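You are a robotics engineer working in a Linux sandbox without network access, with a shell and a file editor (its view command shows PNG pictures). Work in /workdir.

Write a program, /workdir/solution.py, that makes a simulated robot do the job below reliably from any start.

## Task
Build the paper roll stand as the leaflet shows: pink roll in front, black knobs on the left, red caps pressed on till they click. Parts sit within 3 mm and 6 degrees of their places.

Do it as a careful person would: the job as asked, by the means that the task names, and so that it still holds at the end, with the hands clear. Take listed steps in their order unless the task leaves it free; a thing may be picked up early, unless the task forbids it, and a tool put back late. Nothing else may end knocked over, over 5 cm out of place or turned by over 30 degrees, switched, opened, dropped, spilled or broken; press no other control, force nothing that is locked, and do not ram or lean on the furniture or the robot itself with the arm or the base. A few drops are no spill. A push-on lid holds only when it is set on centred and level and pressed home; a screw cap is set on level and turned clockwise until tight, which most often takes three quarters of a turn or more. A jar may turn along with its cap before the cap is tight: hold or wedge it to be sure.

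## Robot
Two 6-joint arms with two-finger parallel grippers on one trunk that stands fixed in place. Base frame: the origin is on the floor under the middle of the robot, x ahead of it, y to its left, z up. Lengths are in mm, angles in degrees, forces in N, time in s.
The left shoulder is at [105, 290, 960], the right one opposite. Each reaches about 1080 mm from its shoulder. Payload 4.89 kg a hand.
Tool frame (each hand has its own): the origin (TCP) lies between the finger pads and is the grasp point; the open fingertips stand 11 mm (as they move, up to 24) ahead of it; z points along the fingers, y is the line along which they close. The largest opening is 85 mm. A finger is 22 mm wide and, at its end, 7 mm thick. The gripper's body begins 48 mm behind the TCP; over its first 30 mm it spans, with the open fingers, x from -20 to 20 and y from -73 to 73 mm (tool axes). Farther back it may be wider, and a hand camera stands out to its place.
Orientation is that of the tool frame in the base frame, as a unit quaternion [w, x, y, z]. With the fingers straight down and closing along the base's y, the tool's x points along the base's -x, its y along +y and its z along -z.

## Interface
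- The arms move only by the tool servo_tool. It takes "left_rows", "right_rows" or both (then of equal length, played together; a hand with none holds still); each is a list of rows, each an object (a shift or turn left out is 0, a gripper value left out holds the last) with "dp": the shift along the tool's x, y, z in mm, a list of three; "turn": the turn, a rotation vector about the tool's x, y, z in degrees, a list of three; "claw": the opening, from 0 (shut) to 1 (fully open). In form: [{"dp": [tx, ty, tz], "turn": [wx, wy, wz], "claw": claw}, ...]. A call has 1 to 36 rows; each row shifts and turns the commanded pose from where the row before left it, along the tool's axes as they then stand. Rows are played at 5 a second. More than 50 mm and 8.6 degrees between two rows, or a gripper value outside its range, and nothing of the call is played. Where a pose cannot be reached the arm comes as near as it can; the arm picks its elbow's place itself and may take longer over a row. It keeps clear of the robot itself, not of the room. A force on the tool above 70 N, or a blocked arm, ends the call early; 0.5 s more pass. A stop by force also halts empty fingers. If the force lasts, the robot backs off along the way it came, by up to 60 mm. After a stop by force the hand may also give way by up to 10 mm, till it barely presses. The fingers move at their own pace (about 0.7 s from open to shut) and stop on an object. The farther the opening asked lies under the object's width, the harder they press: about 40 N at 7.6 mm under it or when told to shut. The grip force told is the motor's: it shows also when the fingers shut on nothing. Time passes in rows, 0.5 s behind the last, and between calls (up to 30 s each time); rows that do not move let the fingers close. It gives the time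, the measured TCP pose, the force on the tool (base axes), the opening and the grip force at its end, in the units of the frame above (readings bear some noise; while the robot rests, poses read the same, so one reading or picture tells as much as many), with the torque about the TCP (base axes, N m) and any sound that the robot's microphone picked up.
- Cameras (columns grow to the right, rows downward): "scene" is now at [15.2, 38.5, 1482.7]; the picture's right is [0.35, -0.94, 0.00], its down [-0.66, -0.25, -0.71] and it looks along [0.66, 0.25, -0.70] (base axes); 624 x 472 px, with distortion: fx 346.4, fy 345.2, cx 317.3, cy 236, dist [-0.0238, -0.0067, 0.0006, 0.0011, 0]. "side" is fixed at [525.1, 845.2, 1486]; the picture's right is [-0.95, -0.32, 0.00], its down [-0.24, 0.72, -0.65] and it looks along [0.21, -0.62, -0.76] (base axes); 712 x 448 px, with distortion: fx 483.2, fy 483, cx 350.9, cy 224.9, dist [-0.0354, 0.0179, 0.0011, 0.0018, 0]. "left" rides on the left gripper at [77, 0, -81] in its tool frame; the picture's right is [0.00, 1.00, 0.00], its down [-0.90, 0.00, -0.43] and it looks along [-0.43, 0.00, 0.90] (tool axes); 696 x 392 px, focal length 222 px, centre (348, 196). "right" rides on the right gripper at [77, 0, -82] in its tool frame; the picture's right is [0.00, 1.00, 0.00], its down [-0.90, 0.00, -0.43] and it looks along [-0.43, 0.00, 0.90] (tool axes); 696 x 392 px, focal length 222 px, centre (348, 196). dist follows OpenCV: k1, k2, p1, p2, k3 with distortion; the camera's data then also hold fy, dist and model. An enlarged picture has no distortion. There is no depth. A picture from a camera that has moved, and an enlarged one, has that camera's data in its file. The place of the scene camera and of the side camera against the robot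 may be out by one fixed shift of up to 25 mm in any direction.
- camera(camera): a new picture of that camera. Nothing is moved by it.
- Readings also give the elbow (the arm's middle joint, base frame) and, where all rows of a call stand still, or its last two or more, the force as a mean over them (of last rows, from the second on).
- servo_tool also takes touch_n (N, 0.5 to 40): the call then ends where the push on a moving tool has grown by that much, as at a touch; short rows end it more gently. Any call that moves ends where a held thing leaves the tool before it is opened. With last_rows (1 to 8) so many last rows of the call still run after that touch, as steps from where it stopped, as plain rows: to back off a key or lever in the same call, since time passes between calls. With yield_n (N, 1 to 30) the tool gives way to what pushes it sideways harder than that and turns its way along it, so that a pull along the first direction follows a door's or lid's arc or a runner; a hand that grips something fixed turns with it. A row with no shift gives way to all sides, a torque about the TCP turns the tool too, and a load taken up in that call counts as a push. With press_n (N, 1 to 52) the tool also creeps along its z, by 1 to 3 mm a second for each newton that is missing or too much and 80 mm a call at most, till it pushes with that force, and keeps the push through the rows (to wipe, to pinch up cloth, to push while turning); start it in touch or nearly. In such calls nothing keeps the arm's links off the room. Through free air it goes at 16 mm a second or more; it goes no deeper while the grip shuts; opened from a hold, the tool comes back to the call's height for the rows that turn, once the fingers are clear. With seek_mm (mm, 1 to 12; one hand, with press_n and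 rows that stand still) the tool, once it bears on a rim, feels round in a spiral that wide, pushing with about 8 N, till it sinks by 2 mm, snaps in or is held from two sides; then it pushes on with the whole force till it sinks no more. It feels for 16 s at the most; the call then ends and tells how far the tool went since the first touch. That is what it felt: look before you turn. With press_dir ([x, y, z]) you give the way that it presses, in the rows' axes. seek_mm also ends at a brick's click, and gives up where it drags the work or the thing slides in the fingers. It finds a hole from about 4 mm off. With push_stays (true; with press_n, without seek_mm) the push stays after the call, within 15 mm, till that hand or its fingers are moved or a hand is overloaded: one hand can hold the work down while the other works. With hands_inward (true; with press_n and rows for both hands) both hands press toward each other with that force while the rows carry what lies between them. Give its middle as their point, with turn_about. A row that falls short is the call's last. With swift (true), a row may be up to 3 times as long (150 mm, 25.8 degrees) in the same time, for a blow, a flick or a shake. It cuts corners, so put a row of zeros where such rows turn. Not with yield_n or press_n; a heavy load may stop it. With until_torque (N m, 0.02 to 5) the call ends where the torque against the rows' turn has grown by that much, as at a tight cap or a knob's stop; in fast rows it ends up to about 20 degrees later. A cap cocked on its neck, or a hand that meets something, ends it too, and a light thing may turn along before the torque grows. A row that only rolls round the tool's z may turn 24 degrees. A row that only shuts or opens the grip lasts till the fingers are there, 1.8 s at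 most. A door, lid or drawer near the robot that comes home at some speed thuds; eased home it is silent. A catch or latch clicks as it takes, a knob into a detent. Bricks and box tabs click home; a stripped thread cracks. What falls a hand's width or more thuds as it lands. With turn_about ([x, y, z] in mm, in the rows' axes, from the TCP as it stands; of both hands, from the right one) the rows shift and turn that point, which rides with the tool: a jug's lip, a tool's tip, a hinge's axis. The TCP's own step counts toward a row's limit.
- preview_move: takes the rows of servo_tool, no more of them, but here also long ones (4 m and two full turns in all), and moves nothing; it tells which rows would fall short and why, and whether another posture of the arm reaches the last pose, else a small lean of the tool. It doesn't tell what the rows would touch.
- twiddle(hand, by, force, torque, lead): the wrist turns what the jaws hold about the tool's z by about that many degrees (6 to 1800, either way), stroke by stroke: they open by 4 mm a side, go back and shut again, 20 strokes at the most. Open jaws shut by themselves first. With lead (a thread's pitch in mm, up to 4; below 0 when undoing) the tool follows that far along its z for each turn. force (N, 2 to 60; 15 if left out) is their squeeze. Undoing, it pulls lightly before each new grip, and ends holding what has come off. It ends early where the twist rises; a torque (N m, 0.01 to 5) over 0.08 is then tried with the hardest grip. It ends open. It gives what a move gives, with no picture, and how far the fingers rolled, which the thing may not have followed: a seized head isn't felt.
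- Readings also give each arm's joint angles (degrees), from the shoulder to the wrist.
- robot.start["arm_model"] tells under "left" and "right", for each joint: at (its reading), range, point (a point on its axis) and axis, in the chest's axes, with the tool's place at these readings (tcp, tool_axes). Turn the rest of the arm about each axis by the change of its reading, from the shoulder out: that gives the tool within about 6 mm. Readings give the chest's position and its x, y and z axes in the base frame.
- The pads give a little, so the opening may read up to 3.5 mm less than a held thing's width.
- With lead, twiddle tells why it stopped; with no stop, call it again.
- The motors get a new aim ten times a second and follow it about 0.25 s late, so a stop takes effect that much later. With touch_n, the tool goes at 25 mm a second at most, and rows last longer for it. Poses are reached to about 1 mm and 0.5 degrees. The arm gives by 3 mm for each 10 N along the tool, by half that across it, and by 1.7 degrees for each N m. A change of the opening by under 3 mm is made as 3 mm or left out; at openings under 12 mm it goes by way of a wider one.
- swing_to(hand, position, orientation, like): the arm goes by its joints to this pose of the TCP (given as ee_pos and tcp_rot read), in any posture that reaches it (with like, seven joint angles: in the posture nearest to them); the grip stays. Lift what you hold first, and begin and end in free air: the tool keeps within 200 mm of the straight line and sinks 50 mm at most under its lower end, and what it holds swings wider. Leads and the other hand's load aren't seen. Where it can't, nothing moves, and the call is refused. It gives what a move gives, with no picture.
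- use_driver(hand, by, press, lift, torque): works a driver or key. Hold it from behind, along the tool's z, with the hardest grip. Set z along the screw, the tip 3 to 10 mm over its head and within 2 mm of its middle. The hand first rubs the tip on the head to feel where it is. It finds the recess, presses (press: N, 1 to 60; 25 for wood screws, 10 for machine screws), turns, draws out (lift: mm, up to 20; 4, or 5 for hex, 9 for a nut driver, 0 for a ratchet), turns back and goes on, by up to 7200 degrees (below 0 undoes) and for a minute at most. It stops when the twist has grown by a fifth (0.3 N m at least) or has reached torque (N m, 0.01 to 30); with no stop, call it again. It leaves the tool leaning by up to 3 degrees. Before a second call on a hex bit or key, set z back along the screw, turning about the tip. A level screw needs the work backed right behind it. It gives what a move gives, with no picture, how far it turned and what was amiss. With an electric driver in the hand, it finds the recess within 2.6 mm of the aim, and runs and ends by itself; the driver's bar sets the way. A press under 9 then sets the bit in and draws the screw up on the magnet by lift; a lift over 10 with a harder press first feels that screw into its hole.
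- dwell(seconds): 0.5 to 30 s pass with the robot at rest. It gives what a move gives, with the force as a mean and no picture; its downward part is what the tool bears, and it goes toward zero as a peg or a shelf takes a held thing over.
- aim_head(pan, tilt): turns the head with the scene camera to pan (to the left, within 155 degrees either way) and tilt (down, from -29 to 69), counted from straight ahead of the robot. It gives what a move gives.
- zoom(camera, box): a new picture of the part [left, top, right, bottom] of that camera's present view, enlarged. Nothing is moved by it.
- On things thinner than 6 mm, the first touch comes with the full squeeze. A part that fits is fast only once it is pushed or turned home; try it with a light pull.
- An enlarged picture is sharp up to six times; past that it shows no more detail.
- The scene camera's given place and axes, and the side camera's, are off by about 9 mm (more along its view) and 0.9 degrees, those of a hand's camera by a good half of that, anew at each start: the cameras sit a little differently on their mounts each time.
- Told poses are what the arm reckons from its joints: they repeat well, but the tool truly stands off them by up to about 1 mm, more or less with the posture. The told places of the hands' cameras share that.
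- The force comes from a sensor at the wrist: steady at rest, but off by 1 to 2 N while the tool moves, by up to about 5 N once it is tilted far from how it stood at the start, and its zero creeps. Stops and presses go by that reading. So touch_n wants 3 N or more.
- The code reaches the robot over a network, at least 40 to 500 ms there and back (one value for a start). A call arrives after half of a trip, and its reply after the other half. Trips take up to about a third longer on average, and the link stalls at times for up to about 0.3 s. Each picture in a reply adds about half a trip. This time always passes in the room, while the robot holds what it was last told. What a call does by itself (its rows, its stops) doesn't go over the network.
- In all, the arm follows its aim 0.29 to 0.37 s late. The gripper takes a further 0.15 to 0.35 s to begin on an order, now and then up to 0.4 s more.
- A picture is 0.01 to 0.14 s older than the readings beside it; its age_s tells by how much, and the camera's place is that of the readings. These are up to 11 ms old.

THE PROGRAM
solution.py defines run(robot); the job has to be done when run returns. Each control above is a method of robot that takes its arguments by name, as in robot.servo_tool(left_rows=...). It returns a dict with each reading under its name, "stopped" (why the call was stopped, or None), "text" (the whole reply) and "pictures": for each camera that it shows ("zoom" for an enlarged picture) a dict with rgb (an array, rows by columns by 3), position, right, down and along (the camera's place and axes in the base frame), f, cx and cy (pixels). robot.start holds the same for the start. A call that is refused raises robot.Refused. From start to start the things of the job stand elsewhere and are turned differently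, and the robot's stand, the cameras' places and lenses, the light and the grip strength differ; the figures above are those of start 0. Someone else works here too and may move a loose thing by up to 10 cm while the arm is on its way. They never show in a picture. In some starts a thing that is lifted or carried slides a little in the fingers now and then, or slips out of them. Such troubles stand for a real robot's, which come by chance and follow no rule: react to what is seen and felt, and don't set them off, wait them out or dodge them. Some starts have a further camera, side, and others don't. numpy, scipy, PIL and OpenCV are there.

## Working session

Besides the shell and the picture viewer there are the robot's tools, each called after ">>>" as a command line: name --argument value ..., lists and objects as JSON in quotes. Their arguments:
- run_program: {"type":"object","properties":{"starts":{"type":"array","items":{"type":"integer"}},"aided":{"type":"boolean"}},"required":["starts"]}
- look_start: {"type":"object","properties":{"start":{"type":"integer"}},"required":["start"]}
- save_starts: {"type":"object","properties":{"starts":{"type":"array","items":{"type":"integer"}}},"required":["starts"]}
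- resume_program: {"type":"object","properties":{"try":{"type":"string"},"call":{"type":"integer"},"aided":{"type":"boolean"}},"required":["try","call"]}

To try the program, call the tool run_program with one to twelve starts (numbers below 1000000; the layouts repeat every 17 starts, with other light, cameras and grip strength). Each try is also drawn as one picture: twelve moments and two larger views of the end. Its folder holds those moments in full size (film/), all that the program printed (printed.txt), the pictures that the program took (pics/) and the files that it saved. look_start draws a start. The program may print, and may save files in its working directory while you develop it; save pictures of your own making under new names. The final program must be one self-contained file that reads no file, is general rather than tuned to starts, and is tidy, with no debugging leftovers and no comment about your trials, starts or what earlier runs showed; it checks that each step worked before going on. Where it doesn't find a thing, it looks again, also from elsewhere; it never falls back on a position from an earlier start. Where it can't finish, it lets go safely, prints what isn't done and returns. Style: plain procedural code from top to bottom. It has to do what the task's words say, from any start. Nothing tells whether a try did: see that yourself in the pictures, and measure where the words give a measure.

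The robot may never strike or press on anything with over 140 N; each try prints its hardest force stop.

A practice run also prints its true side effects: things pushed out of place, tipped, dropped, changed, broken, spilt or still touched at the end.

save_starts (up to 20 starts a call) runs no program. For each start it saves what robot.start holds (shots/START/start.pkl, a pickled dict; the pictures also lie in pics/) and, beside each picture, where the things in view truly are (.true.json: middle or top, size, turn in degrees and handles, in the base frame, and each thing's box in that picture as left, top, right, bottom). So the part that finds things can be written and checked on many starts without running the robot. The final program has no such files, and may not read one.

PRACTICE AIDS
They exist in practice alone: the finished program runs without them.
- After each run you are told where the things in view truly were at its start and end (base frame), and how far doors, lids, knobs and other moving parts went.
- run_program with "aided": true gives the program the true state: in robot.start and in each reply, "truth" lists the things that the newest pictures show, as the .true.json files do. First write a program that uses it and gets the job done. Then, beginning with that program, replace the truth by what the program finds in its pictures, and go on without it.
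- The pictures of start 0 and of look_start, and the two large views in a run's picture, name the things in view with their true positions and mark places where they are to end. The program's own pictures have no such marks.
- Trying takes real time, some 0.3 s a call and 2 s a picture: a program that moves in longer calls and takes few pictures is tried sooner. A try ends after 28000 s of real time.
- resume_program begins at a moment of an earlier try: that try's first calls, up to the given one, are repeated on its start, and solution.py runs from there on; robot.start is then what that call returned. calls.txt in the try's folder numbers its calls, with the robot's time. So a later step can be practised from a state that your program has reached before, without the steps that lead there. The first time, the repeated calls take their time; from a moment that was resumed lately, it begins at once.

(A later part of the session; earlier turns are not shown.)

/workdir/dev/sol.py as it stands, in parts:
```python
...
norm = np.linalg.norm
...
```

>>> run_program --starts '[170,171,172,173,174,175,176,177,178,179,180,181]'

```text
start 170: the program ran to its end; ended at 803 s after 373 calls; force stops 0; side effects: none; picture: runs/033_start170/film.png
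truly, at the start (base frame, mm): roll stand base middle [820.0, 215.0, 752.0], turned -91.0 degrees; slotted side middle [798.0, 38.0, 787.0], turned -98.0 degrees; notched bar middle [661.0, 184.0, 751.0], turned -91.0 degrees; slotted side middle [732.0, -10.0, 787.0], turned -90.0 degrees; notched bar middle [692.0, 220.0, 751.0], turned -90.0 degrees; pink bag paper roll middle [880.0, 499.0, 775.0], turned -114.0 degrees; spindle middle [652.0, 503.0, 762.0], turned 9.0 degrees; brown bag paper roll middle [849.0, 431.0, 775.0], turned -114.0 degrees; spindle middle [699.0, 511.0, 762.0], turned -170.0 degrees; spindle cap middle [680.0, -65.0, 751.0], turned -75.0 degrees; spindle cap middle [860.0, -48.0, 751.0], turned 64.0 degrees; spindle rest middle [675.0, 507.0, 751.0], turned 10.0 degrees; blue sleeve middle [667.0, -245.0, 774.0], turned -90.0 degrees; pink sleeve middle [755.0, -245.0, 774.0], turned -90.0 degrees; plain tube middle [667.0, -330.0, 787.0], turned -90.0 degrees
truly, at the end (base frame, mm): roll stand base middle [820.0, 215.0, 752.0], turned -91.0 degrees; slotted side middle [822.0, 298.0, 797.0], turned -91.0 degrees; notched bar middle [750.0, 216.0, 786.0], turned -91.0 degrees; slotted side middle [819.0, 132.0, 797.0], turned -91.0 degrees; notched bar middle [892.0, 213.0, 786.0], turned -91.0 degrees; pink bag paper roll middle [787.0, 215.0, 824.0], turned 179.0 degrees; spindle middle [787.0, 220.0, 826.0], turned -1.0 degrees; brown bag paper roll middle [854.0, 214.0, 824.0], turned 179.0 degrees; spindle middle [854.0, 218.0, 826.0], turned -1.0 degrees; spindle cap middle [785.0, 110.0, 826.0], turned 179.0 degrees; spindle cap middle [852.0, 108.0, 826.0], turned -1.0 degrees; paper roll stand leaflet middle [1077.0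, 161.0, 873.0], turned -96.0 degrees; green sleeve middle [843.0, -245.0, 774.0], turned -90.0 degrees; pink sleeve middle [755.0, -245.0, 774.0], turned -90.0 degrees; plain tube middle [667.0, -330.0, 787.0], turned -90.0 degrees; blue sleeve middle [667.0, -245.0, 774.0], turned -90.0 degrees
press_cap: cap 1 is not where it was
The stand is built.

start 171: the program ran to its end; ended at 777 s after 365 calls; force stops 0; side effects: none; picture: runs/033_start171/film.png
truly, at the start (base frame, mm): roll stand base middle [821.0, 226.0, 752.0], turned -91.0 degrees; slotted side middle [716.0, 40.0, 787.0], turned -98.0 degrees; notched bar middle [650.0, 198.0, 751.0], turned -87.0 degrees; slotted side middle [732.0, -10.0, 787.0], turned -90.0 degrees; notched bar middle [692.0, 220.0, 751.0], turned -90.0 degrees; pink bag paper roll middle [858.0, 483.0, 775.0], turned -105.0 degrees; spindle middle [660.0, 500.0, 762.0], turned 4.0 degrees; brown bag paper roll middle [839.0, 411.0, 775.0], turned -105.0 degrees; spindle middle [708.0, 504.0, 762.0], turned -175.0 degrees; spindle cap middle [734.0, -107.0, 751.0], turned 2.0 degrees; spindle cap middle [857.0, 56.0, 751.0], turned 162.0 degrees; blue sleeve middle [667.0, -245.0, 774.0], turned -90.0 degrees; spindle rest middle [684.0, 502.0, 751.0], turned 4.0 degrees; pink sleeve middle [755.0, -245.0, 774.0], turned -90.0 degrees; plain tube middle [667.0, -330.0, 787.0], turned -90.0 degrees; green sleeve middle [843.0, -245.0, 774.0], turned -90.0 degrees
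truly, at the end (base frame, mm): roll stand base middle [821.0, 226.0, 752.0], turned -91.0 degrees; slotted side middle [821.0, 309.0, 797.0], turned -91.0 degrees; notched bar middle [750.0, 227.0, 786.0], turned -90.0 degrees; slotted side middle [820.0, 143.0, 797.0], turned -91.0 degrees; notched bar middle [892.0, 225.0, 786.0], turned -91.0 degrees; pink bag paper roll middle [787.0, 226.0, 824.0], turned 180.0 degrees; spindle middle [787.0, 231.0, 826.0], turned 180.0 degrees; brown bag paper roll middle [854.0, 225.0, 824.0], turned 180.0 degrees; spindle middle [855.0, 229.0, 826.0], turned 0.0 degrees; spindle cap middle [854.0, 119.0, 826.0], turned 0.0 degrees; spindle cap middle [787.0, 121.0, 826.0], turned 0.0 degrees; paper roll stand leaflet middle [1135.0, 146.0, 873.0], turned -102.0 degrees; roll cradle middle [849.0, 447.0, 750.0], turned -105.0 degrees; green sleeve middle [843.0, -245.0, 774.0], turned -90.0 degrees; pink sleeve middle [755.0, -245.0, 774.0], turned -90.0 degrees; plain tube middle [667.0, -330.0, 787.0], turned -90.0 degrees
The stand is built.

start 172: the program ran to its end; ended at 1254 s after 495 calls; force stops 0; side effects: none; picture: runs/033_start172/film.png
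truly, at the start (base frame, mm): roll stand base middle [911.0, 187.0, 752.0], turned 0.0 degrees; slotted side middle [832.0, 25.0, 787.0], turned -90.0 degrees; notched bar middle [681.0, 123.0, 751.0], turned -92.0 degrees; slotted side middle [782.0, -10.0, 787.0], turned -90.0 degrees; notched bar middle [735.0, 189.0, 751.0], turned -97.0 degrees; pink bag paper roll middle [902.0, 508.0, 775.0], turned -97.0 degrees; spindle middle [735.0, 453.0, 762.0], turned -1.0 degrees; brown bag paper roll middle [893.0, 434.0, 775.0], turned -97.0 degrees; spindle middle [783.0, 452.0, 762.0], turned 180.0 degrees; spindle cap middle [712.0, -85.0, 751.0], turned 149.0 degrees; spindle cap middle [872.0, -76.0, 751.0], turned 67.0 degrees; blue sleeve middle [717.0, -245.0, 774.0], turned -90.0 degrees; spindle rest middle [759.0, 452.0, 751.0], turned -1.0 degrees; plain tube middle [717.0, -330.0, 787.0], turned -90.0 degrees; pink sleeve middle [805.0, -245.0, 774.0], turned -90.0 degrees; plain tube middle [805.0, -330.0, 787.0], turned -90.0 degrees
truly, at the end (base frame, mm): roll stand base middle [837.0, 178.0, 752.0], turned -75.0 degrees; slotted side middle [816.0, 258.0, 797.0], turned 105.0 degrees; notched bar middle [905.0, 196.0, 786.0], turned -75.0 degrees; slotted side middle [858.0, 98.0, 797.0], turned 105.0 degrees; notched bar middle [768.0, 161.0, 786.0], turned 105.0 degrees; pink bag paper roll middle [804.0, 169.0, 824.0], turned -165.0 degrees; spindle middle [803.0, 173.0, 826.0], turned -165.0 degrees; brown bag paper roll middle [870.0, 187.0, 824.0], turned -165.0 degrees; spindle middle [869.0, 191.0, 826.0], turned -165.0 degrees; spindle cap middle [831.0, 67.0, 826.0], turned 15.0 degrees; spindle cap middle [898.0, 85.0, 826.0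], turned 15.0 degrees; paper roll stand leaflet middle [1177.0, 161.0, 873.0], turned -98.0 degrees; green sleeve middle [893.0, -245.0, 774.0], turned -90.0 degrees; pink sleeve middle [805.0, -245.0, 774.0], turned -90.0 degrees; blue sleeve middle [717.0, -245.0, 774.0], turned -90.0 degrees; plain tube middle [893.0, -330.0, 787.0], turned -90.0 degrees
build_in: side 1 slipped out of the fingers
The stand is built.

start 173: the program ran to its end; ended at 844 s after 371 calls; force stops 0; side effects: none; picture: runs/033_start173/film.png
truly, at the start (base frame, mm): roll stand base middle [876.0, 224.0, 752.0], turned -85.0 degrees; slotted side middle [716.0, 60.0, 787.0], turned -88.0 degrees; notched bar middle [650.0, 230.0, 751.0], turned -96.0 degrees; slotted side middle [809.0, -5.0, 787.0], turned -77.0 degrees; notched bar middle [720.0, 244.0, 751.0], turned -92.0 degrees; pink bag paper roll middle [829.0, 511.0, 775.0], turned -79.0 degrees; spindle middle [653.0, 484.0, 762.0], turned -4.0 degrees; brown bag paper roll middle [843.0, 438.0, 775.0], turned -79.0 degrees; spindle middle [701.0, 481.0, 762.0], turned 177.0 degrees; spindle cap middle [699.0, -124.0, 751.0], turned -84.0 degrees; spindle cap middle [838.0, -107.0, 751.0], turned -124.0 degrees; blue sleeve middle [667.0, -245.0, 774.0], turned -90.0 degrees; pink sleeve middle [755.0, -245.0, 774.0], turned -90.0 degrees; spindle rest middle [677.0, 482.0, 751.0], turned -3.0 degrees; plain tube middle [667.0, -330.0, 787.0], turned -90.0 degrees; green sleeve middle [843.0, -245.0, 774.0], turned -90.0 degrees
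truly, at the end (base frame, mm): roll stand base middle [876.0, 224.0, 752.0], turned -85.0 degrees; slotted side middle [869.0, 306.0, 797.0], turned -85.0 degrees; notched bar middle [806.0, 217.0, 786.0], turned 95.0 degrees; slotted side middle [884.0, 141.0, 797.0], turned -85.0 degrees; notched bar middle [947.0, 230.0, 786.0], turned -85.0 degrees; pink bag paper roll middle [842.0, 220.0, 824.0], turned -175.0 degrees; spindle middle [842.0, 224.0, 826.0], turned 5.0 degrees; brown bag paper roll middle [910.0, 227.0, 824.0], turned -175.0 degrees; spindle middle [910.0, 231.0, 826.0], turned -175.0 degrees; spindle cap middle [920.0, 121.0, 826.0], turned -175.0 degrees; spindle cap middle [852.0, 115.0, 826.0], turned -175.0 degrees; paper roll stand leaflet middle [1124.0, 181.0, 873.0], turned -86.0 degrees; roll cradle middle [836.0, 475.0, 750.0], turned -79.0 degrees; plain tube middle [667.0, -330.0, 787.0], turned -90.0 degrees; green sleeve middle [843.0, -245.0, 774.0], turned -90.0 degrees; pink sleeve middle [755.0, -245.0, 774.0], turned -90.0 degrees
The stand is built.

start 174: the program ran to its end; ended at 723 s after 318 calls; force stops 0; side effects: none; picture: runs/033_start174/film.png
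truly, at the start (base frame, mm): roll stand base middle [908.0, 227.0, 752.0], turned -85.0 degrees; slotted side middle [881.0, 68.0, 787.0], turned -96.0 degrees; notched bar middle [702.0, 143.0, 751.0], turned -96.0 degrees; slotted side middle [859.0, -8.0, 787.0], turned -84.0 degrees; notched bar middle [761.0, 180.0, 751.0], turned -96.0 degrees; pink bag paper roll middle [955.0, 487.0, 775.0], turned -86.0 degrees; spindle middle [713.0, 489.0, 762.0], turned 8.0 degrees; brown bag paper roll middle [960.0, 412.0, 775.0], turned -86.0 degrees; spindle middle [760.0, 496.0, 762.0], turned -171.0 degrees; spindle cap middle [692.0, -76.0, 751.0], turned -90.0 degrees; spindle cap middle [866.0, -107.0, 751.0], turned -57.0 degrees; spindle rest middle [737.0, 492.0, 751.0], turned 8.0 degrees; blue sleeve middle [717.0, -245.0, 774.0], turned -90.0 degrees; pink sleeve middle [805.0, -245.0, 774.0], turned -90.0 degrees; plain tube middle [717.0, -330.0, 787.0], turned -90.0 degrees
truly, at the end (base frame, mm): roll stand base middle [908.0, 227.0, 752.0], turned -85.0 degrees; slotted side middle [900.0, 310.0, 797.0], turned -85.0 degrees; notched bar middle [838.0, 221.0, 786.0], turned -85.0 degrees; slotted side middle [916.0, 145.0, 797.0], turned -85.0 degrees; notched bar middle [979.0, 235.0, 786.0], turned 96.0 degrees; pink bag paper roll middle [875.0, 224.0, 824.0], turned -175.0 degrees; spindle middle [874.0, 229.0, 826.0], turned 5.0 degrees; brown bag paper roll middle [941.0, 231.0, 824.0], turned -175.0 degrees; spindle middle [941.0, 235.0, 826.0], turned -175.0 degrees; spindle cap middle [951.0, 125.0, 826.0], turned -175.0 degrees; spindle cap middle [885.0, 120.0, 826.0], turned 6.0 degrees; paper roll stand leaflet middle [1182.0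, 151.0, 873.0], turned -95.0 degrees; roll cradle middle [957.0, 450.0, 750.0], turned -86.0 degrees; green sleeve middle [893.0, -245.0, 774.0], turned -90.0 degrees; pink sleeve middle [805.0, -245.0, 774.0], turned -90.0 degrees; spindle rest middle [737.0, 493.0, 751.0], turned 8.0 degrees
The stand is built.

start 175: the program ran to its end; ended at 770 s after 336 calls; force stops 0; side effects: none; picture: runs/033_start175/film.png
truly, at the start (base frame, mm): roll stand base middle [843.0, 213.0, 752.0], turned -83.0 degrees; slotted side middle [709.0, 38.0, 787.0], turned -91.0 degrees; notched bar middle [625.0, 230.0, 751.0], turned -88.0 degrees; slotted side middle [749.0, -24.0, 787.0], turned -89.0 degrees; notched bar middle [692.0, 248.0, 751.0], turned -91.0 degrees; pink bag paper roll middle [851.0, 496.0, 775.0], turned -101.0 degrees; spindle middle [662.0, 492.0, 762.0], turned 7.0 degrees; brown bag paper roll middle [837.0, 423.0, 775.0], turned -101.0 degrees; spindle middle [710.0, 499.0, 762.0], turned -172.0 degrees; spindle cap middle [690.0, -74.0, 751.0], turned 104.0 degrees; spindle cap middle [874.0, -49.0, 751.0], turned 24.0 degrees; spindle rest middle [686.0, 496.0, 751.0], turned 8.0 degrees; blue sleeve middle [667.0, -245.0, 774.0], turned -90.0 degrees; roll cradle middle [844.0, 460.0, 750.0], turned -101.0 degrees; pink sleeve middle [755.0, -245.0, 774.0], turned -90.0 degrees
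truly, at the end (base frame, mm): roll stand base middle [843.0, 213.0, 752.0], turned -83.0 degrees; slotted side middle [833.0, 295.0, 797.0], turned -83.0 degrees; notched bar middle [773.0, 203.0, 786.0], turned -83.0 degrees; slotted side middle [854.0, 130.0, 797.0], turned -83.0 degrees; notched bar middle [914.0, 221.0, 786.0], turned -83.0 degrees; pink bag paper roll middle [810.0, 207.0, 824.0], turned -173.0 degrees; spindle middle [809.0, 213.0, 826.0], turned 7.0 degrees; brown bag paper roll middle [877.0, 216.0, 824.0], turned -173.0 degrees; spindle middle [876.0, 221.0, 826.0], turned 7.0 degrees; spindle cap middle [823.0, 104.0, 826.0], turned 7.0 degrees; spindle cap middle [890.0, 112.0, 826.0], turned 7.0 degrees; paper roll stand leaflet middle [1097.0, 228.0, 873.0], turned -95.0 degrees; roll cradle middle [844.0, 460.0, 750.0], turned -101.0 degrees; plain tube middle [667.0, -330.0, 787.0], turned -90.0 degrees; pink sleeve middle [755.0, -245.0, 774.0], turned -90.0 degrees; green sleeve middle [843.0, -245.0, 774.0], turned -90.0 degrees
The stand is built.

start 176: the program ran to its end; ended at 705 s after 341 calls; force stops 0; side effects: none; picture: runs/033_start176/film.png
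truly, at the start (base frame, mm): roll stand base middle [871.0, 228.0, 752.0], turned -88.0 degrees; slotted side middle [777.0, 61.0, 787.0], turned -90.0 degrees; notched bar middle [644.0, 166.0, 751.0], turned -97.0 degrees; slotted side middle [800.0, 21.0, 787.0], turned -89.0 degrees; notched bar middle [710.0, 194.0, 751.0], turned -82.0 degrees; pink bag paper roll middle [885.0, 520.0, 775.0], turned -106.0 degrees; spindle middle [671.0, 481.0, 762.0], turned 3.0 degrees; brown bag paper roll middle [865.0, 448.0, 775.0], turned -106.0 degrees; spindle middle [719.0, 484.0, 762.0], turned -176.0 degrees; spindle cap middle [717.0, -121.0, 751.0], turned -125.0 degrees; spindle cap middle [822.0, -79.0, 751.0], turned -166.0 degrees; blue sleeve middle [667.0, -245.0, 774.0], turned -90.0 degrees; spindle rest middle [695.0, 482.0, 751.0], turned 4.0 degrees; pink sleeve middle [755.0, -245.0, 774.0], turned -90.0 degrees; plain tube middle [667.0, -330.0, 787.0], turned -90.0 degrees; plain tube middle [755.0, -330.0, 787.0], turned -90.0 degrees
truly, at the end (base frame, mm): roll stand base middle [871.0, 228.0, 752.0], turned -88.0 degrees; slotted side middle [868.0, 311.0, 797.0], turned -88.0 degrees; notched bar middle [801.0, 226.0, 786.0], turned -88.0 degrees; slotted side middle [874.0, 145.0, 797.0], turned -88.0 degrees; notched bar middle [942.0, 231.0, 786.0], turned -88.0 degrees; pink bag paper roll middle [838.0, 227.0, 824.0], turned -178.0 degrees; spindle middle [838.0, 231.0, 826.0], turned 2.0 degrees; brown bag paper roll middle [906.0, 229.0, 824.0], turned -178.0 degrees; spindle middle [906.0, 234.0, 826.0], turned -178.0 degrees; spindle cap middle [910.0, 124.0, 826.0], turned -178.0 degrees; spindle cap middle [842.0, 121.0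, 826.0], turned -178.0 degrees; paper roll stand leaflet middle [1116.0, 312.0, 873.0], turned -92.0 degrees; plain tube middle [667.0, -330.0, 787.0], turned -90.0 degrees; roll cradle middle [875.0, 484.0, 750.0], turned -106.0 degrees; spindle rest middle [695.0, 482.0, 751.0], turned 4.0 degrees; green sleeve middle [843.0, -245.0, 774.0], turned -90.0 degrees
The stand is built.

start 177: the program ran to its end; ended at 1007 s after 396 calls; force stops 0; side effects: none; picture: runs/033_start177/film.png
truly, at the start (base frame, mm): roll stand base middle [876.0, 218.0, 752.0], turned -98.0 degrees; slotted side middle [764.0, 53.0, 787.0], turned -95.0 degrees; notched bar middle [654.0, 244.0, 751.0], turned -94.0 degrees; slotted side middle [747.0, -26.0, 787.0], turned -88.0 degrees; notched bar middle [699.0, 224.0, 751.0], turned -94.0 degrees; pink bag paper roll middle [937.0, 498.0, 775.0], turned -104.0 degrees; spindle middle [687.0, 492.0, 762.0], turned 13.0 degrees; brown bag paper roll middle [919.0, 426.0, 775.0], turned -104.0 degrees; spindle middle [734.0, 503.0, 762.0], turned -166.0 degrees; spindle cap middle [690.0, -102.0, 751.0], turned -75.0 degrees; spindle cap middle [891.0, 16.0, 751.0], turned -102.0 degrees; blue sleeve middle [667.0, -245.0, 774.0], turned -90.0 degrees; pink sleeve middle [755.0, -245.0, 774.0], turned -90.0 degrees; green sleeve middle [843.0, -245.0, 774.0], turned -90.0 degrees; plain tube middle [667.0, -330.0, 787.0], turned -90.0 degrees; plain tube middle [755.0, -330.0, 787.0], turned -90.0 degrees
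truly, at the end (base frame, mm): roll stand base middle [860.0, 221.0, 752.0], turned -101.0 degrees; slotted side middle [876.0, 303.0, 797.0], turned -101.0 degrees; notched bar middle [791.0, 234.0, 786.0], turned 79.0 degrees; slotted side middle [845.0, 140.0, 797.0], turned -101.0 degrees; notched bar middle [931.0, 209.0, 786.0], turned 79.0 degrees; pink bag paper roll middle [827.0, 228.0, 824.0], turned 169.0 degrees; spindle middle [828.0, 231.0, 826.0], turned -11.0 degrees; brown bag paper roll middle [894.0, 214.0, 824.0], turned 170.0 degrees; spindle middle [895.0, 219.0, 826.0], turned -10.0 degrees; spindle cap middle [808.0, 123.0, 826.0], turned 169.0 degrees; spindle cap middle [875.0, 111.0, 826.0], turned 170.0 degrees; paper roll stand leaflet middle [1119.0, 97.0, 873.0], turned -92.0 degrees; plain tube middle [667.0, -330.0, 787.0], turned -90.0 degrees; pink sleeve middle [755.0, -245.0, 774.0], turned -90.0 degrees; green sleeve middle [843.0, -245.0, 774.0], turned -90.0 degrees; roll cradle middle [928.0, 462.0, 750.0], turned -104.0 degrees
bring_within_reach: the grip missed
hang_rolls: pink roll slipped out of the fingers
The stand is built.

start 178: the program ran to its end; ended at 797 s after 350 calls; force stops 0; side effects: none; picture: runs/033_start178/film.png
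truly, at the start (base frame, mm): roll stand base middle [824.0, 207.0, 752.0], turned -85.0 degrees; slotted side middle [744.0, 38.0, 787.0], turned -96.0 degrees; notched bar middle [636.0, 196.0, 751.0], turned -92.0 degrees; slotted side middle [722.0, -12.0, 787.0], turned -89.0 degrees; notched bar middle [679.0, 231.0, 751.0], turned -87.0 degrees; pink bag paper roll middle [866.0, 483.0, 775.0], turned -120.0 degrees; spindle middle [644.0, 473.0, 762.0], turned -5.0 degrees; brown bag paper roll middle [828.0, 418.0, 775.0], turned -120.0 degrees; spindle middle [692.0, 469.0, 762.0], turned 176.0 degrees; spindle cap middle [677.0, -106.0, 751.0], turned 84.0 degrees; spindle cap middle [885.0, -19.0, 751.0], turned -10.0 degrees; blue sleeve middle [667.0, -245.0, 774.0], turned -90.0 degrees; pink sleeve middle [755.0, -245.0, 774.0], turned -90.0 degrees; spindle rest middle [668.0, 471.0, 751.0], turned -4.0 degrees; plain tube middle [667.0, -330.0, 787.0], turned -90.0 degrees; green sleeve middle [843.0, -245.0, 774.0], turned -90.0 degrees
truly, at the end (base frame, mm): roll stand base middle [825.0, 207.0, 752.0], turned -85.0 degrees; slotted side middle [817.0, 289.0, 797.0], turned -84.0 degrees; notched bar middle [754.0, 200.0, 786.0], turned -85.0 degrees; slotted side middle [833.0, 124.0, 797.0], turned -84.0 degrees; notched bar middle [896.0, 213.0, 786.0], turned -84.0 degrees; pink bag paper roll middle [791.0, 202.0, 824.0], turned -174.0 degrees; spindle middle [791.0, 208.0, 826.0], turned 6.0 degrees; brown bag paper roll middle [859.0, 209.0, 824.0], turned -175.0 degrees; spindle middle [858.0, 214.0, 826.0], turned -175.0 degrees; spindle cap middle [801.0, 98.0, 826.0], turned 6.0 degrees; spindle cap middle [869.0, 105.0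, 826.0], turned 5.0 degrees; paper roll stand leaflet middle [1071.0, 356.0, 873.0], turned -91.0 degrees; green sleeve middle [843.0, -245.0, 774.0], turned -90.0 degrees; pink sleeve middle [755.0, -245.0, 774.0], turned -90.0 degrees; roll cradle middle [847.0, 451.0, 750.0], turned -121.0 degrees; plain tube middle [667.0, -330.0, 787.0], turned -90.0 degrees
hang_rolls: brown roll slipped out of the fingers
The stand is built.

start 179: the program ran to its end; ended at 808 s after 375 calls; force stops 0; side effects: none; picture: runs/033_start179/film.png
truly, at the start (base frame, mm): roll stand base middle [699.0, -476.0, 752.0], turned -134.0 degrees; slotted side middle [555.0, -552.0, 787.0], turned -138.0 degrees; notched bar middle [648.0, -252.0, 751.0], turned -127.0 degrees; slotted side middle [548.0, -645.0, 787.0], turned -152.0 degrees; notched bar middle [626.0, -353.0, 751.0], turned -141.0 degrees; pink bag paper roll middle [935.0, -337.0, 775.0], turned -123.0 degrees; spindle middle [848.0, -153.0, 762.0], turned -38.0 degrees; brown bag paper roll middle [894.0, -400.0, 775.0], turned -123.0 degrees; spindle middle [886.0, -183.0, 762.0], turned 143.0 degrees; spindle cap middle [367.0, -630.0, 751.0], turned 12.0 degrees; spindle cap middle [483.0, -713.0, 751.0], turned -29.0 degrees; blue sleeve middle [263.0, -680.0, 774.0], turned -135.0 degrees; pink sleeve middle [325.0, -742.0, 774.0], turned -135.0 degrees; green sleeve middle [387.0, -805.0, 774.0], turned -135.0 degrees
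truly, at the end (base frame, mm): roll stand base middle [629.0, -425.0, 752.0], turned -133.0 degrees; slotted side middle [686.0, -365.0, 797.0], turned -133.0 degrees; notched bar middle [577.0, -376.0, 786.0], turned -133.0 degrees; slotted side middle [572.0, -485.0, 797.0], turned -133.0 degrees; notched bar middle [681.0, -473.0, 786.0], turned -133.0 degrees; pink bag paper roll middle [605.0, -401.0, 824.0], turned 137.0 degrees; spindle middle [607.0, -399.0, 826.0], turned -43.0 degrees; brown bag paper roll middle [653.0, -448.0, 824.0], turned 137.0 degrees; spindle middle [657.0, -445.0, 826.0], turned 137.0 degrees; spindle cap middle [532.0, -479.0, 826.0], turned -43.0 degrees; spindle cap middle [581.0, -525.0, 826.0], turned -43.0 degrees; pink sleeve middle [325.0, -742.0, 774.0], turned -135.0 degrees; blue sleeve middle [263.0, -680.0, 774.0], turned -135.0 degrees; green sleeve middle [387.0, -805.0, 774.0], turned -135.0 degrees; paper roll stand leaflet middle [846.0, -758.0, 873.0], turned -135.0 degrees; plain tube middle [265.0, -803.0, 787.0], turned -135.0 degrees
The stand is built.

start 180: the program ran to its end; ended at 806 s after 376 calls; force stops 0; side effects: none; picture: runs/033_start180/film.png
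truly, at the start (base frame, mm): roll stand base middle [903.0, 218.0, 752.0], turned -98.0 degrees; slotted side middle [849.0, 53.0, 787.0], turned -82.0 degrees; notched bar middle [692.0, 170.0, 751.0], turned -88.0 degrees; slotted side middle [788.0, -11.0, 787.0], turned -91.0 degrees; notched bar middle [749.0, 267.0, 751.0], turned -95.0 degrees; pink bag paper roll middle [908.0, 526.0, 775.0], turned -91.0 degrees; spindle middle [742.0, 511.0, 762.0], turned 4.0 degrees; brown bag paper roll middle [906.0, 451.0, 775.0], turned -91.0 degrees; spindle middle [790.0, 515.0, 762.0], turned -175.0 degrees; spindle cap middle [797.0, -122.0, 751.0], turned -68.0 degrees; spindle cap middle [932.0, -58.0, 751.0], turned -161.0 degrees; blue sleeve middle [717.0, -245.0, 774.0], turned -90.0 degrees; pink sleeve middle [805.0, -245.0, 774.0], turned -90.0 degrees; plain tube middle [717.0, -330.0, 787.0], turned -90.0 degrees; plain tube middle [805.0, -330.0, 787.0], turned -90.0 degrees; green sleeve middle [893.0, -245.0, 774.0], turned -90.0 degrees
truly, at the end (base frame, mm): roll stand base middle [880.0, 237.0, 752.0], turned -94.0 degrees; slotted side middle [886.0, 320.0, 797.0], turned -94.0 degrees; notched bar middle [810.0, 241.0, 786.0], turned 86.0 degrees; slotted side middle [875.0, 154.0, 797.0], turned -94.0 degrees; notched bar middle [952.0, 233.0, 786.0], turned -94.0 degrees; pink bag paper roll middle [847.0, 238.0, 824.0], turned 177.0 degrees; spindle middle [847.0, 244.0, 826.0], turned -3.0 degrees; brown bag paper roll middle [914.0, 234.0, 824.0], turned 176.0 degrees; spindle middle [914.0, 239.0, 826.0], turned -4.0 degrees; spindle cap middle [841.0, 134.0, 826.0], turned 177.0 degrees; spindle cap middle [908.0, 129.0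, 826.0], turned 176.0 degrees; spindle rest middle [767.0, 513.0, 751.0], turned 4.0 degrees; plain tube middle [717.0, -330.0, 787.0], turned -90.0 degrees
build_in: bar 2 is not where it was
The stand is built.

start 181: the program ran to its end; ended at 893 s after 425 calls; force stops 0; side effects: none; picture: runs/033_start181/film.png
truly, at the start (base frame, mm): roll stand base middle [763.0, -521.0, 752.0], turned -45.0 degrees; slotted side middle [590.0, -590.0, 787.0], turned -148.0 degrees; notched bar middle [544.0, -431.0, 751.0], turned -127.0 degrees; slotted side middle [511.0, -595.0, 787.0], turned -135.0 degrees; notched bar middle [652.0, -415.0, 751.0], turned -142.0 degrees; pink bag paper roll middle [968.0, -376.0, 775.0], turned -142.0 degrees; spindle middle [806.0, -206.0, 762.0], turned -53.0 degrees; brown bag paper roll middle [909.0, -422.0, 775.0], turned -142.0 degrees; spindle middle [836.0, -245.0, 762.0], turned 128.0 degrees; spindle cap middle [477.0, -629.0, 751.0], turned -135.0 degrees; spindle cap middle [510.0, -670.0, 751.0], turned 92.0 degrees; blue sleeve middle [298.0, -716.0, 774.0], turned -135.0 degrees; pink sleeve middle [361.0, -778.0, 774.0], turned -135.0 degrees; plain tube middle [238.0, -776.0, 787.0], turned -135.0 degrees; spindle rest middle [821.0, -226.0, 751.0], turned -53.0 degrees; green sleeve middle [423.0, -840.0, 774.0], turned -135.0 degrees
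truly, at the end (base frame, mm): roll stand base middle [671.0, -472.0, 752.0], turned -107.0 degrees; slotted side middle [695.0, -392.0, 797.0], turned -107.0 degrees; notched bar middle [738.0, -492.0, 786.0], turned 72.0 degrees; slotted side middle [646.0, -551.0, 797.0], turned -107.0 degrees; notched bar middle [603.0, -451.0, 786.0], turned 73.0 degrees; pink bag paper roll middle [638.0, -461.0, 824.0], turned 163.0 degrees; spindle middle [640.0, -457.0, 826.0], turned 163.0 degrees; brown bag paper roll middle [703.0, -481.0, 824.0], turned 163.0 degrees; spindle middle [704.0, -477.0, 826.0], turned -17.0 degrees; spindle cap middle [607.0, -562.0, 826.0], turned 163.0 degrees; spindle cap middle [672.0, -582.0, 826.0], turned 163.0 degrees; pink sleeve middle [361.0, -778.0, 774.0], turned -135.0 degrees; blue sleeve middle [298.0, -716.0, 774.0], turned -135.0 degrees; green sleeve middle [423.0, -840.0, 774.0], turned -135.0 degrees; plain tube middle [301.0, -838.0, 787.0], turned -135.0 degrees; plain tube middle [238.0, -776.0, 787.0], turned -135.0 degrees
The stand is built.
```

```bash
cd /workdir && ls runs/033_start177 runs/033_start177/film | head -40; ls dev; cat runs/033_start177/printed.txt | cut -c1-200 | head
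```

```text
runs/033_start177:
calls.txt
film
film.png
pics
printed.txt
solution.py

runs/033_start177/film:
00_0s.png
01_20s.png
02_93s.png
03_117s.png
04_168s.png
05_223s.png
06_321s.png
07_420s.png
08_576s.png
09_716s.png
10_936s.png
11_1007s.png
build.py
cals.pkl
d2plot.py
dry.py
dry2.py
ed.py
fs.py
k.py
l.py
lib0.py
lint.py
m.py
m1.py
m10.py
m2.py
m3.py
m4.py
m5.py
m6.py
m7.py
m8.py
m9.py
meas.py
mont.py
plot.py
risk.py
s.py
sol.py
surv.py
syn.py
synplot.py
t1.py
t_cap.py
t_common.py
t_drag.py
t_drop.py
t_frame.py
t_misc.py
t_near.py
t_roll.py
t_sab.py
t_survey.py
v.py
vt.py
x0.npy
bring_within_reach: the grip missed
hang_rolls: pink roll slipped out of the fingers
The stand is built.
```

View /workdir/runs/033_start177/film.png

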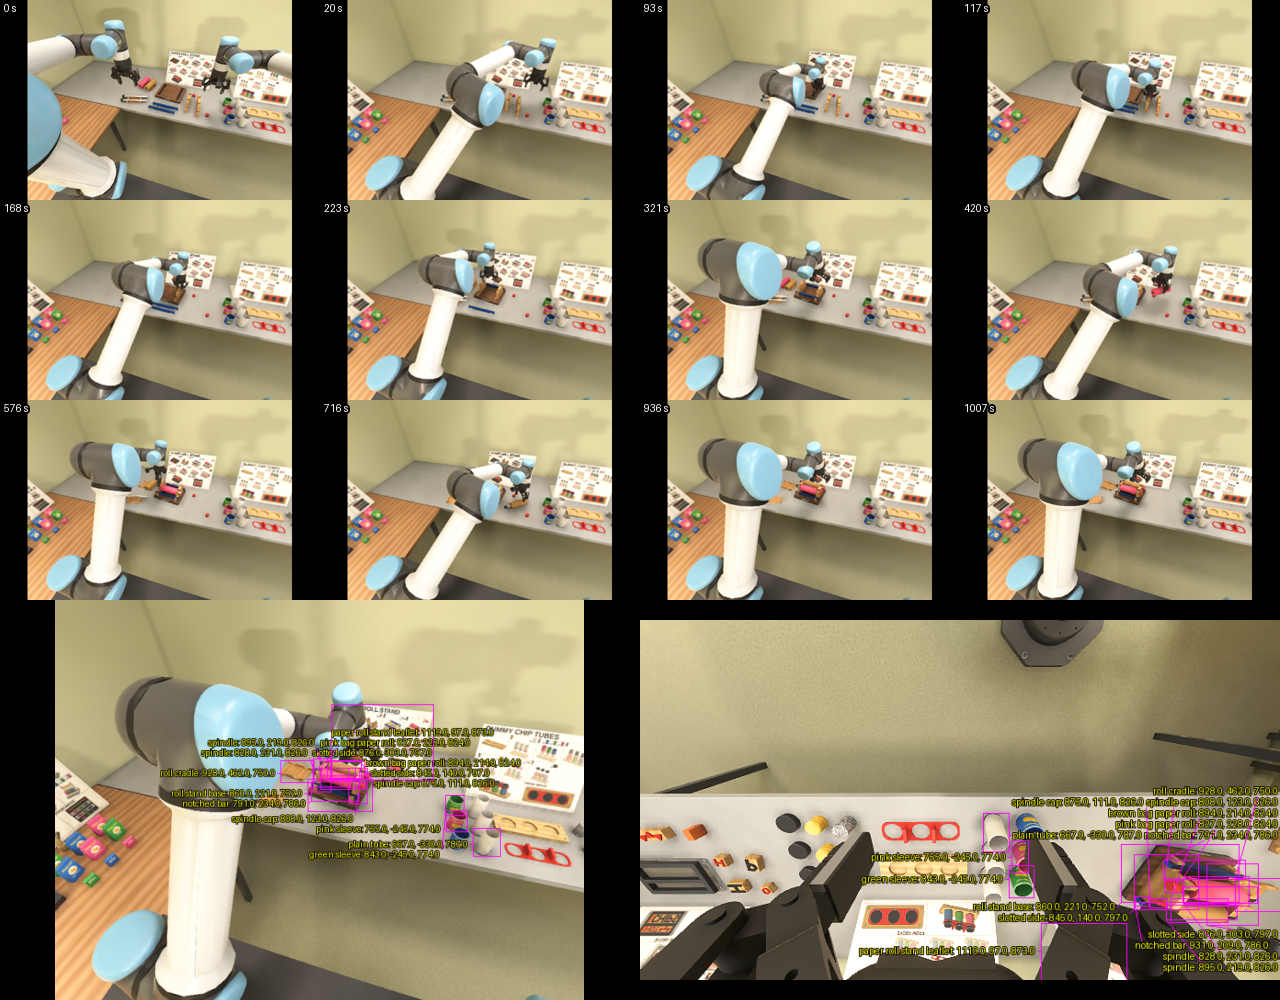

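```bash
cd /workdir && cat > dev/geo.py <<'E'
import sys,numpy as np
# per line: start | base x y yaw | side side | bar bar | pink | brown | spindle spindle | cap cap   (x y z each)
def check(line):
    v=[float(a) for a in line.replace('|',' ').split()]; k=int(v[0]); bx,by,yaw=v[1:4]; P=np.array(v[4:]).reshape(-1,3)
    s=P[:2]; d=s[0,:2]-s[1,:2]; a=np.arctan2(d[1],d[0]); a+=np.pi*(np.cos(a-np.radians(yaw))<0)
    a=(a+2*np.pi*round((np.radians(yaw)-a)/2/np.pi)+np.radians(yaw))/2
    R=np.array([[np.cos(a),np.sin(a)],[-np.sin(a),np.cos(a)]]); L=np.c_[(P[:,:2]-[bx,by])@R.T,P[:,2]-740]
    sg=np.sign
    want=[(83*sg(L[0,0]),0,57.5),(83*sg(L[1,0]),0,57.5),(0,71*sg(L[2,1]),46),(0,71*sg(L[3,1]),46),(0,-34,85),(0,34,85),
          (-4,34*sg(L[6,1]),86),(-4,34*sg(L[7,1]),86),(106,34*sg(L[8,1]),86),(106,34*sg(L[9,1]),86)]
    e=np.linalg.norm(L-want,axis=1)
    print(k,'worst %.1f'%e.max(),' '.join('%.1f'%x for x in e),'| roll x',L[4:6,0].round(1),'spindle x',L[6:8,0].round(1),'cap x',L[8:,0].round(1))
for l in sys.stdin:
    if l.strip(): check(l)
E
python dev/geo.py <<'E'
170 820 215 -91 | 822 298 797 819 132 797 | 750 216 786 892 213 786 | 787 215 824 | 854 214 824 | 787 220 826 854 218 826 | 785 110 826 852 108 826
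171 821 226 -91 | 821 309 797 820 143 797 | 750 227 786 892 225 786 | 787 226 824 | 854 225 824 | 787 231 826 855 229 826 | 854 119 826 787 121 826
172 837 178 -75 | 816 258 797 858 98 797 | 905 196 786 768 161 786 | 804 169 824 | 870 187 824 | 803 173 826 869 191 826 | 831 67 826 898 85 826
173 876 224 -85 | 869 306 797 884 141 797 | 806 217 786 947 230 786 | 842 220 824 | 910 227 824 | 842 224 826 910 231 826 | 920 121 826 852 115 826
174 908 227 -85 | 900 310 797 916 145 797 | 838 221 786 979 235 786 | 875 224 824 | 941 231 824 | 874 229 826 941 235 826 | 951 125 826 885 120 826
175 843 213 -83 | 833 295 797 854 130 797 | 773 203 786 914 221 786 | 810 207 824 | 877 216 824 | 809 213 826 876 221 826 | 823 104 826 890 112 826
176 871 228 -88 | 868 311 797 874 145 797 | 801 226 786 942 231 786 | 838 227 824 | 906 229 824 | 838 231 826 906 234 826 | 910 124 826 842 121 826
177 860 221 -101 | 876 303 797 845 140 797 | 791 234 786 931 209 786 | 827 228 824 | 894 214 824 | 828 231 826 895 219 826 | 808 123 826 875 111 826
178 825 207 -85 | 817 289 797 833 124 797 | 754 200 786 896 213 786 | 791 202 824 | 859 209 824 | 791 208 826 858 214 826 | 801 98 826 869 105 826
179 629 -425 -133 | 686 -365 797 572 -485 797 | 577 -376 786 681 -473 786 | 605 -401 824 | 653 -448 824 | 607 -399 826 657 -445 826 | 532 -479 826 581 -525 826
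180 880 237 -94 | 886 320 797 875 154 797 | 810 241 786 952 233 786 | 847 238 824 | 914 234 824 | 847 244 826 914 239 826 | 841 134 826 908 129 826
181 671 -472 -107 | 695 -392 797 646 -551 797 | 738 -492 786 603 -451 786 | 638 -461 824 | 703 -481 824 | 640 -457 826 704 -477 826 | 607 -562 826 672 -582 826
E
for k in 170 172 177 178 179 181; do ls runs/033_start$k/pics/*.png | tail -2; done
```

```text
170 worst 1.5 0.7 0.7 1.0 1.3 1.5 1.1 1.0 0.4 1.0 0.4 | roll x [0.6 0.4] spindle x [-4.4 -3.6] cap x [105.6 106.4]
171 worst 1.5 1.1 0.5 0.2 0.2 1.1 1.5 0.6 0.6 0.7 1.4 | roll x [0.4 0.6] spindle x [-4.6 -3.4] cap x [106.6 105.4]
172 worst 1.3 0.6 0.6 0.7 1.3 1.0 1.0 0.2 0.4 0.4 1.2 | roll x [ 0.2 -0.2] spindle x [-3.9 -4.4] cap x [105.8 105.5]
173 worst 1.4 0.9 0.9 1.0 0.4 1.4 1.0 1.0 0.5 0.8 0.6 | roll x [1. 0.] spindle x [-3. -4.] cap x [106.5 106.4]
174 worst 2.0 0.7 0.9 0.9 1.5 1.3 1.6 1.2 1.0 0.7 2.0 | roll x [-0. -1.] spindle x [-5.1 -4.9] cap x [105.5 104.4]
175 worst 2.2 0.7 1.1 1.3 1.0 2.2 1.6 0.3 0.3 0.7 0.1 | roll x [1.9 1.2] spindle x [-4.2 -3.8] cap x [105.7 106.1]
176 worst 1.5 0.5 0.5 1.1 0.5 1.4 1.4 1.1 1.4 1.5 1.2 | roll x [-0.2  0.2] spindle x [-4.2 -4.8] cap x [105.3 105.9]
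177 worst 1.9 0.8 1.0 0.8 1.9 1.2 1.3 0.7 1.0 1.4 1.7 | roll x [-0.6  0.5] spindle x [-3.8 -4.6] cap x [106.1 105.2]
178 worst 2.1 0.9 0.7 0.6 0.6 2.1 1.5 0.3 0.5 0.3 0.6 | roll x [1.9 1.1] spindle x [-4.1 -3.9] cap x [106.3 105.6]
179 worst 1.4 0.7 0.7 0.5 0.7 1.4 1.3 0.2 0.6 0.4 0.5 | roll x [-1.   0.3] spindle x [-3.9 -4.6] cap x [105.8 105.7]
180 worst 2.2 0.6 0.8 1.2 1.4 1.9 1.2 1.0 0.4 2.2 1.3 | roll x [1.2 0.7] spindle x [-4.7 -4.3] cap x [105.4 105.8]
181 worst 1.5 0.9 0.9 1.2 0.2 1.5 1.5 1.2 1.3 1.4 1.4 | roll x [-0.8 -0.8] spindle x [-5.2 -4.9] cap x [104.8 104.9]
runs/033_start170/pics/417_zoom.png
runs/033_start170/pics/419_zoom.png
runs/033_start172/pics/544_zoom.png
runs/033_start172/pics/546_zoom.png
runs/033_start177/pics/444_zoom.png
runs/033_start177/pics/446_zoom.png
runs/033_start178/pics/394_zoom.png
runs/033_start178/pics/396_zoom.png
runs/033_start179/pics/418_zoom.png
runs/033_start179/pics/421_zoom.png
runs/033_start181/pics/471_zoom.png
runs/033_start181/pics/473_zoom.png
```

```bash
cd /workdir && python - <<'E'
import glob,cv2,numpy as np
ims=[]
for k in range(170,182):
    f=sorted(glob.glob(f'runs/033_start{k}/pics/*_zoom.png'))[-2]
    im=cv2.resize(cv2.imread(f),(480,270),interpolation=cv2.INTER_AREA); cv2.putText(im,str(k),(5,20),0,.7,(0,255,255),2); ims.append(im)
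cv2.imwrite('pics/end033.png',np.vstack([np.hstack(ims[i:i+3]) for i in range(0,12,3)]))
E
```

```text
(no output)
```

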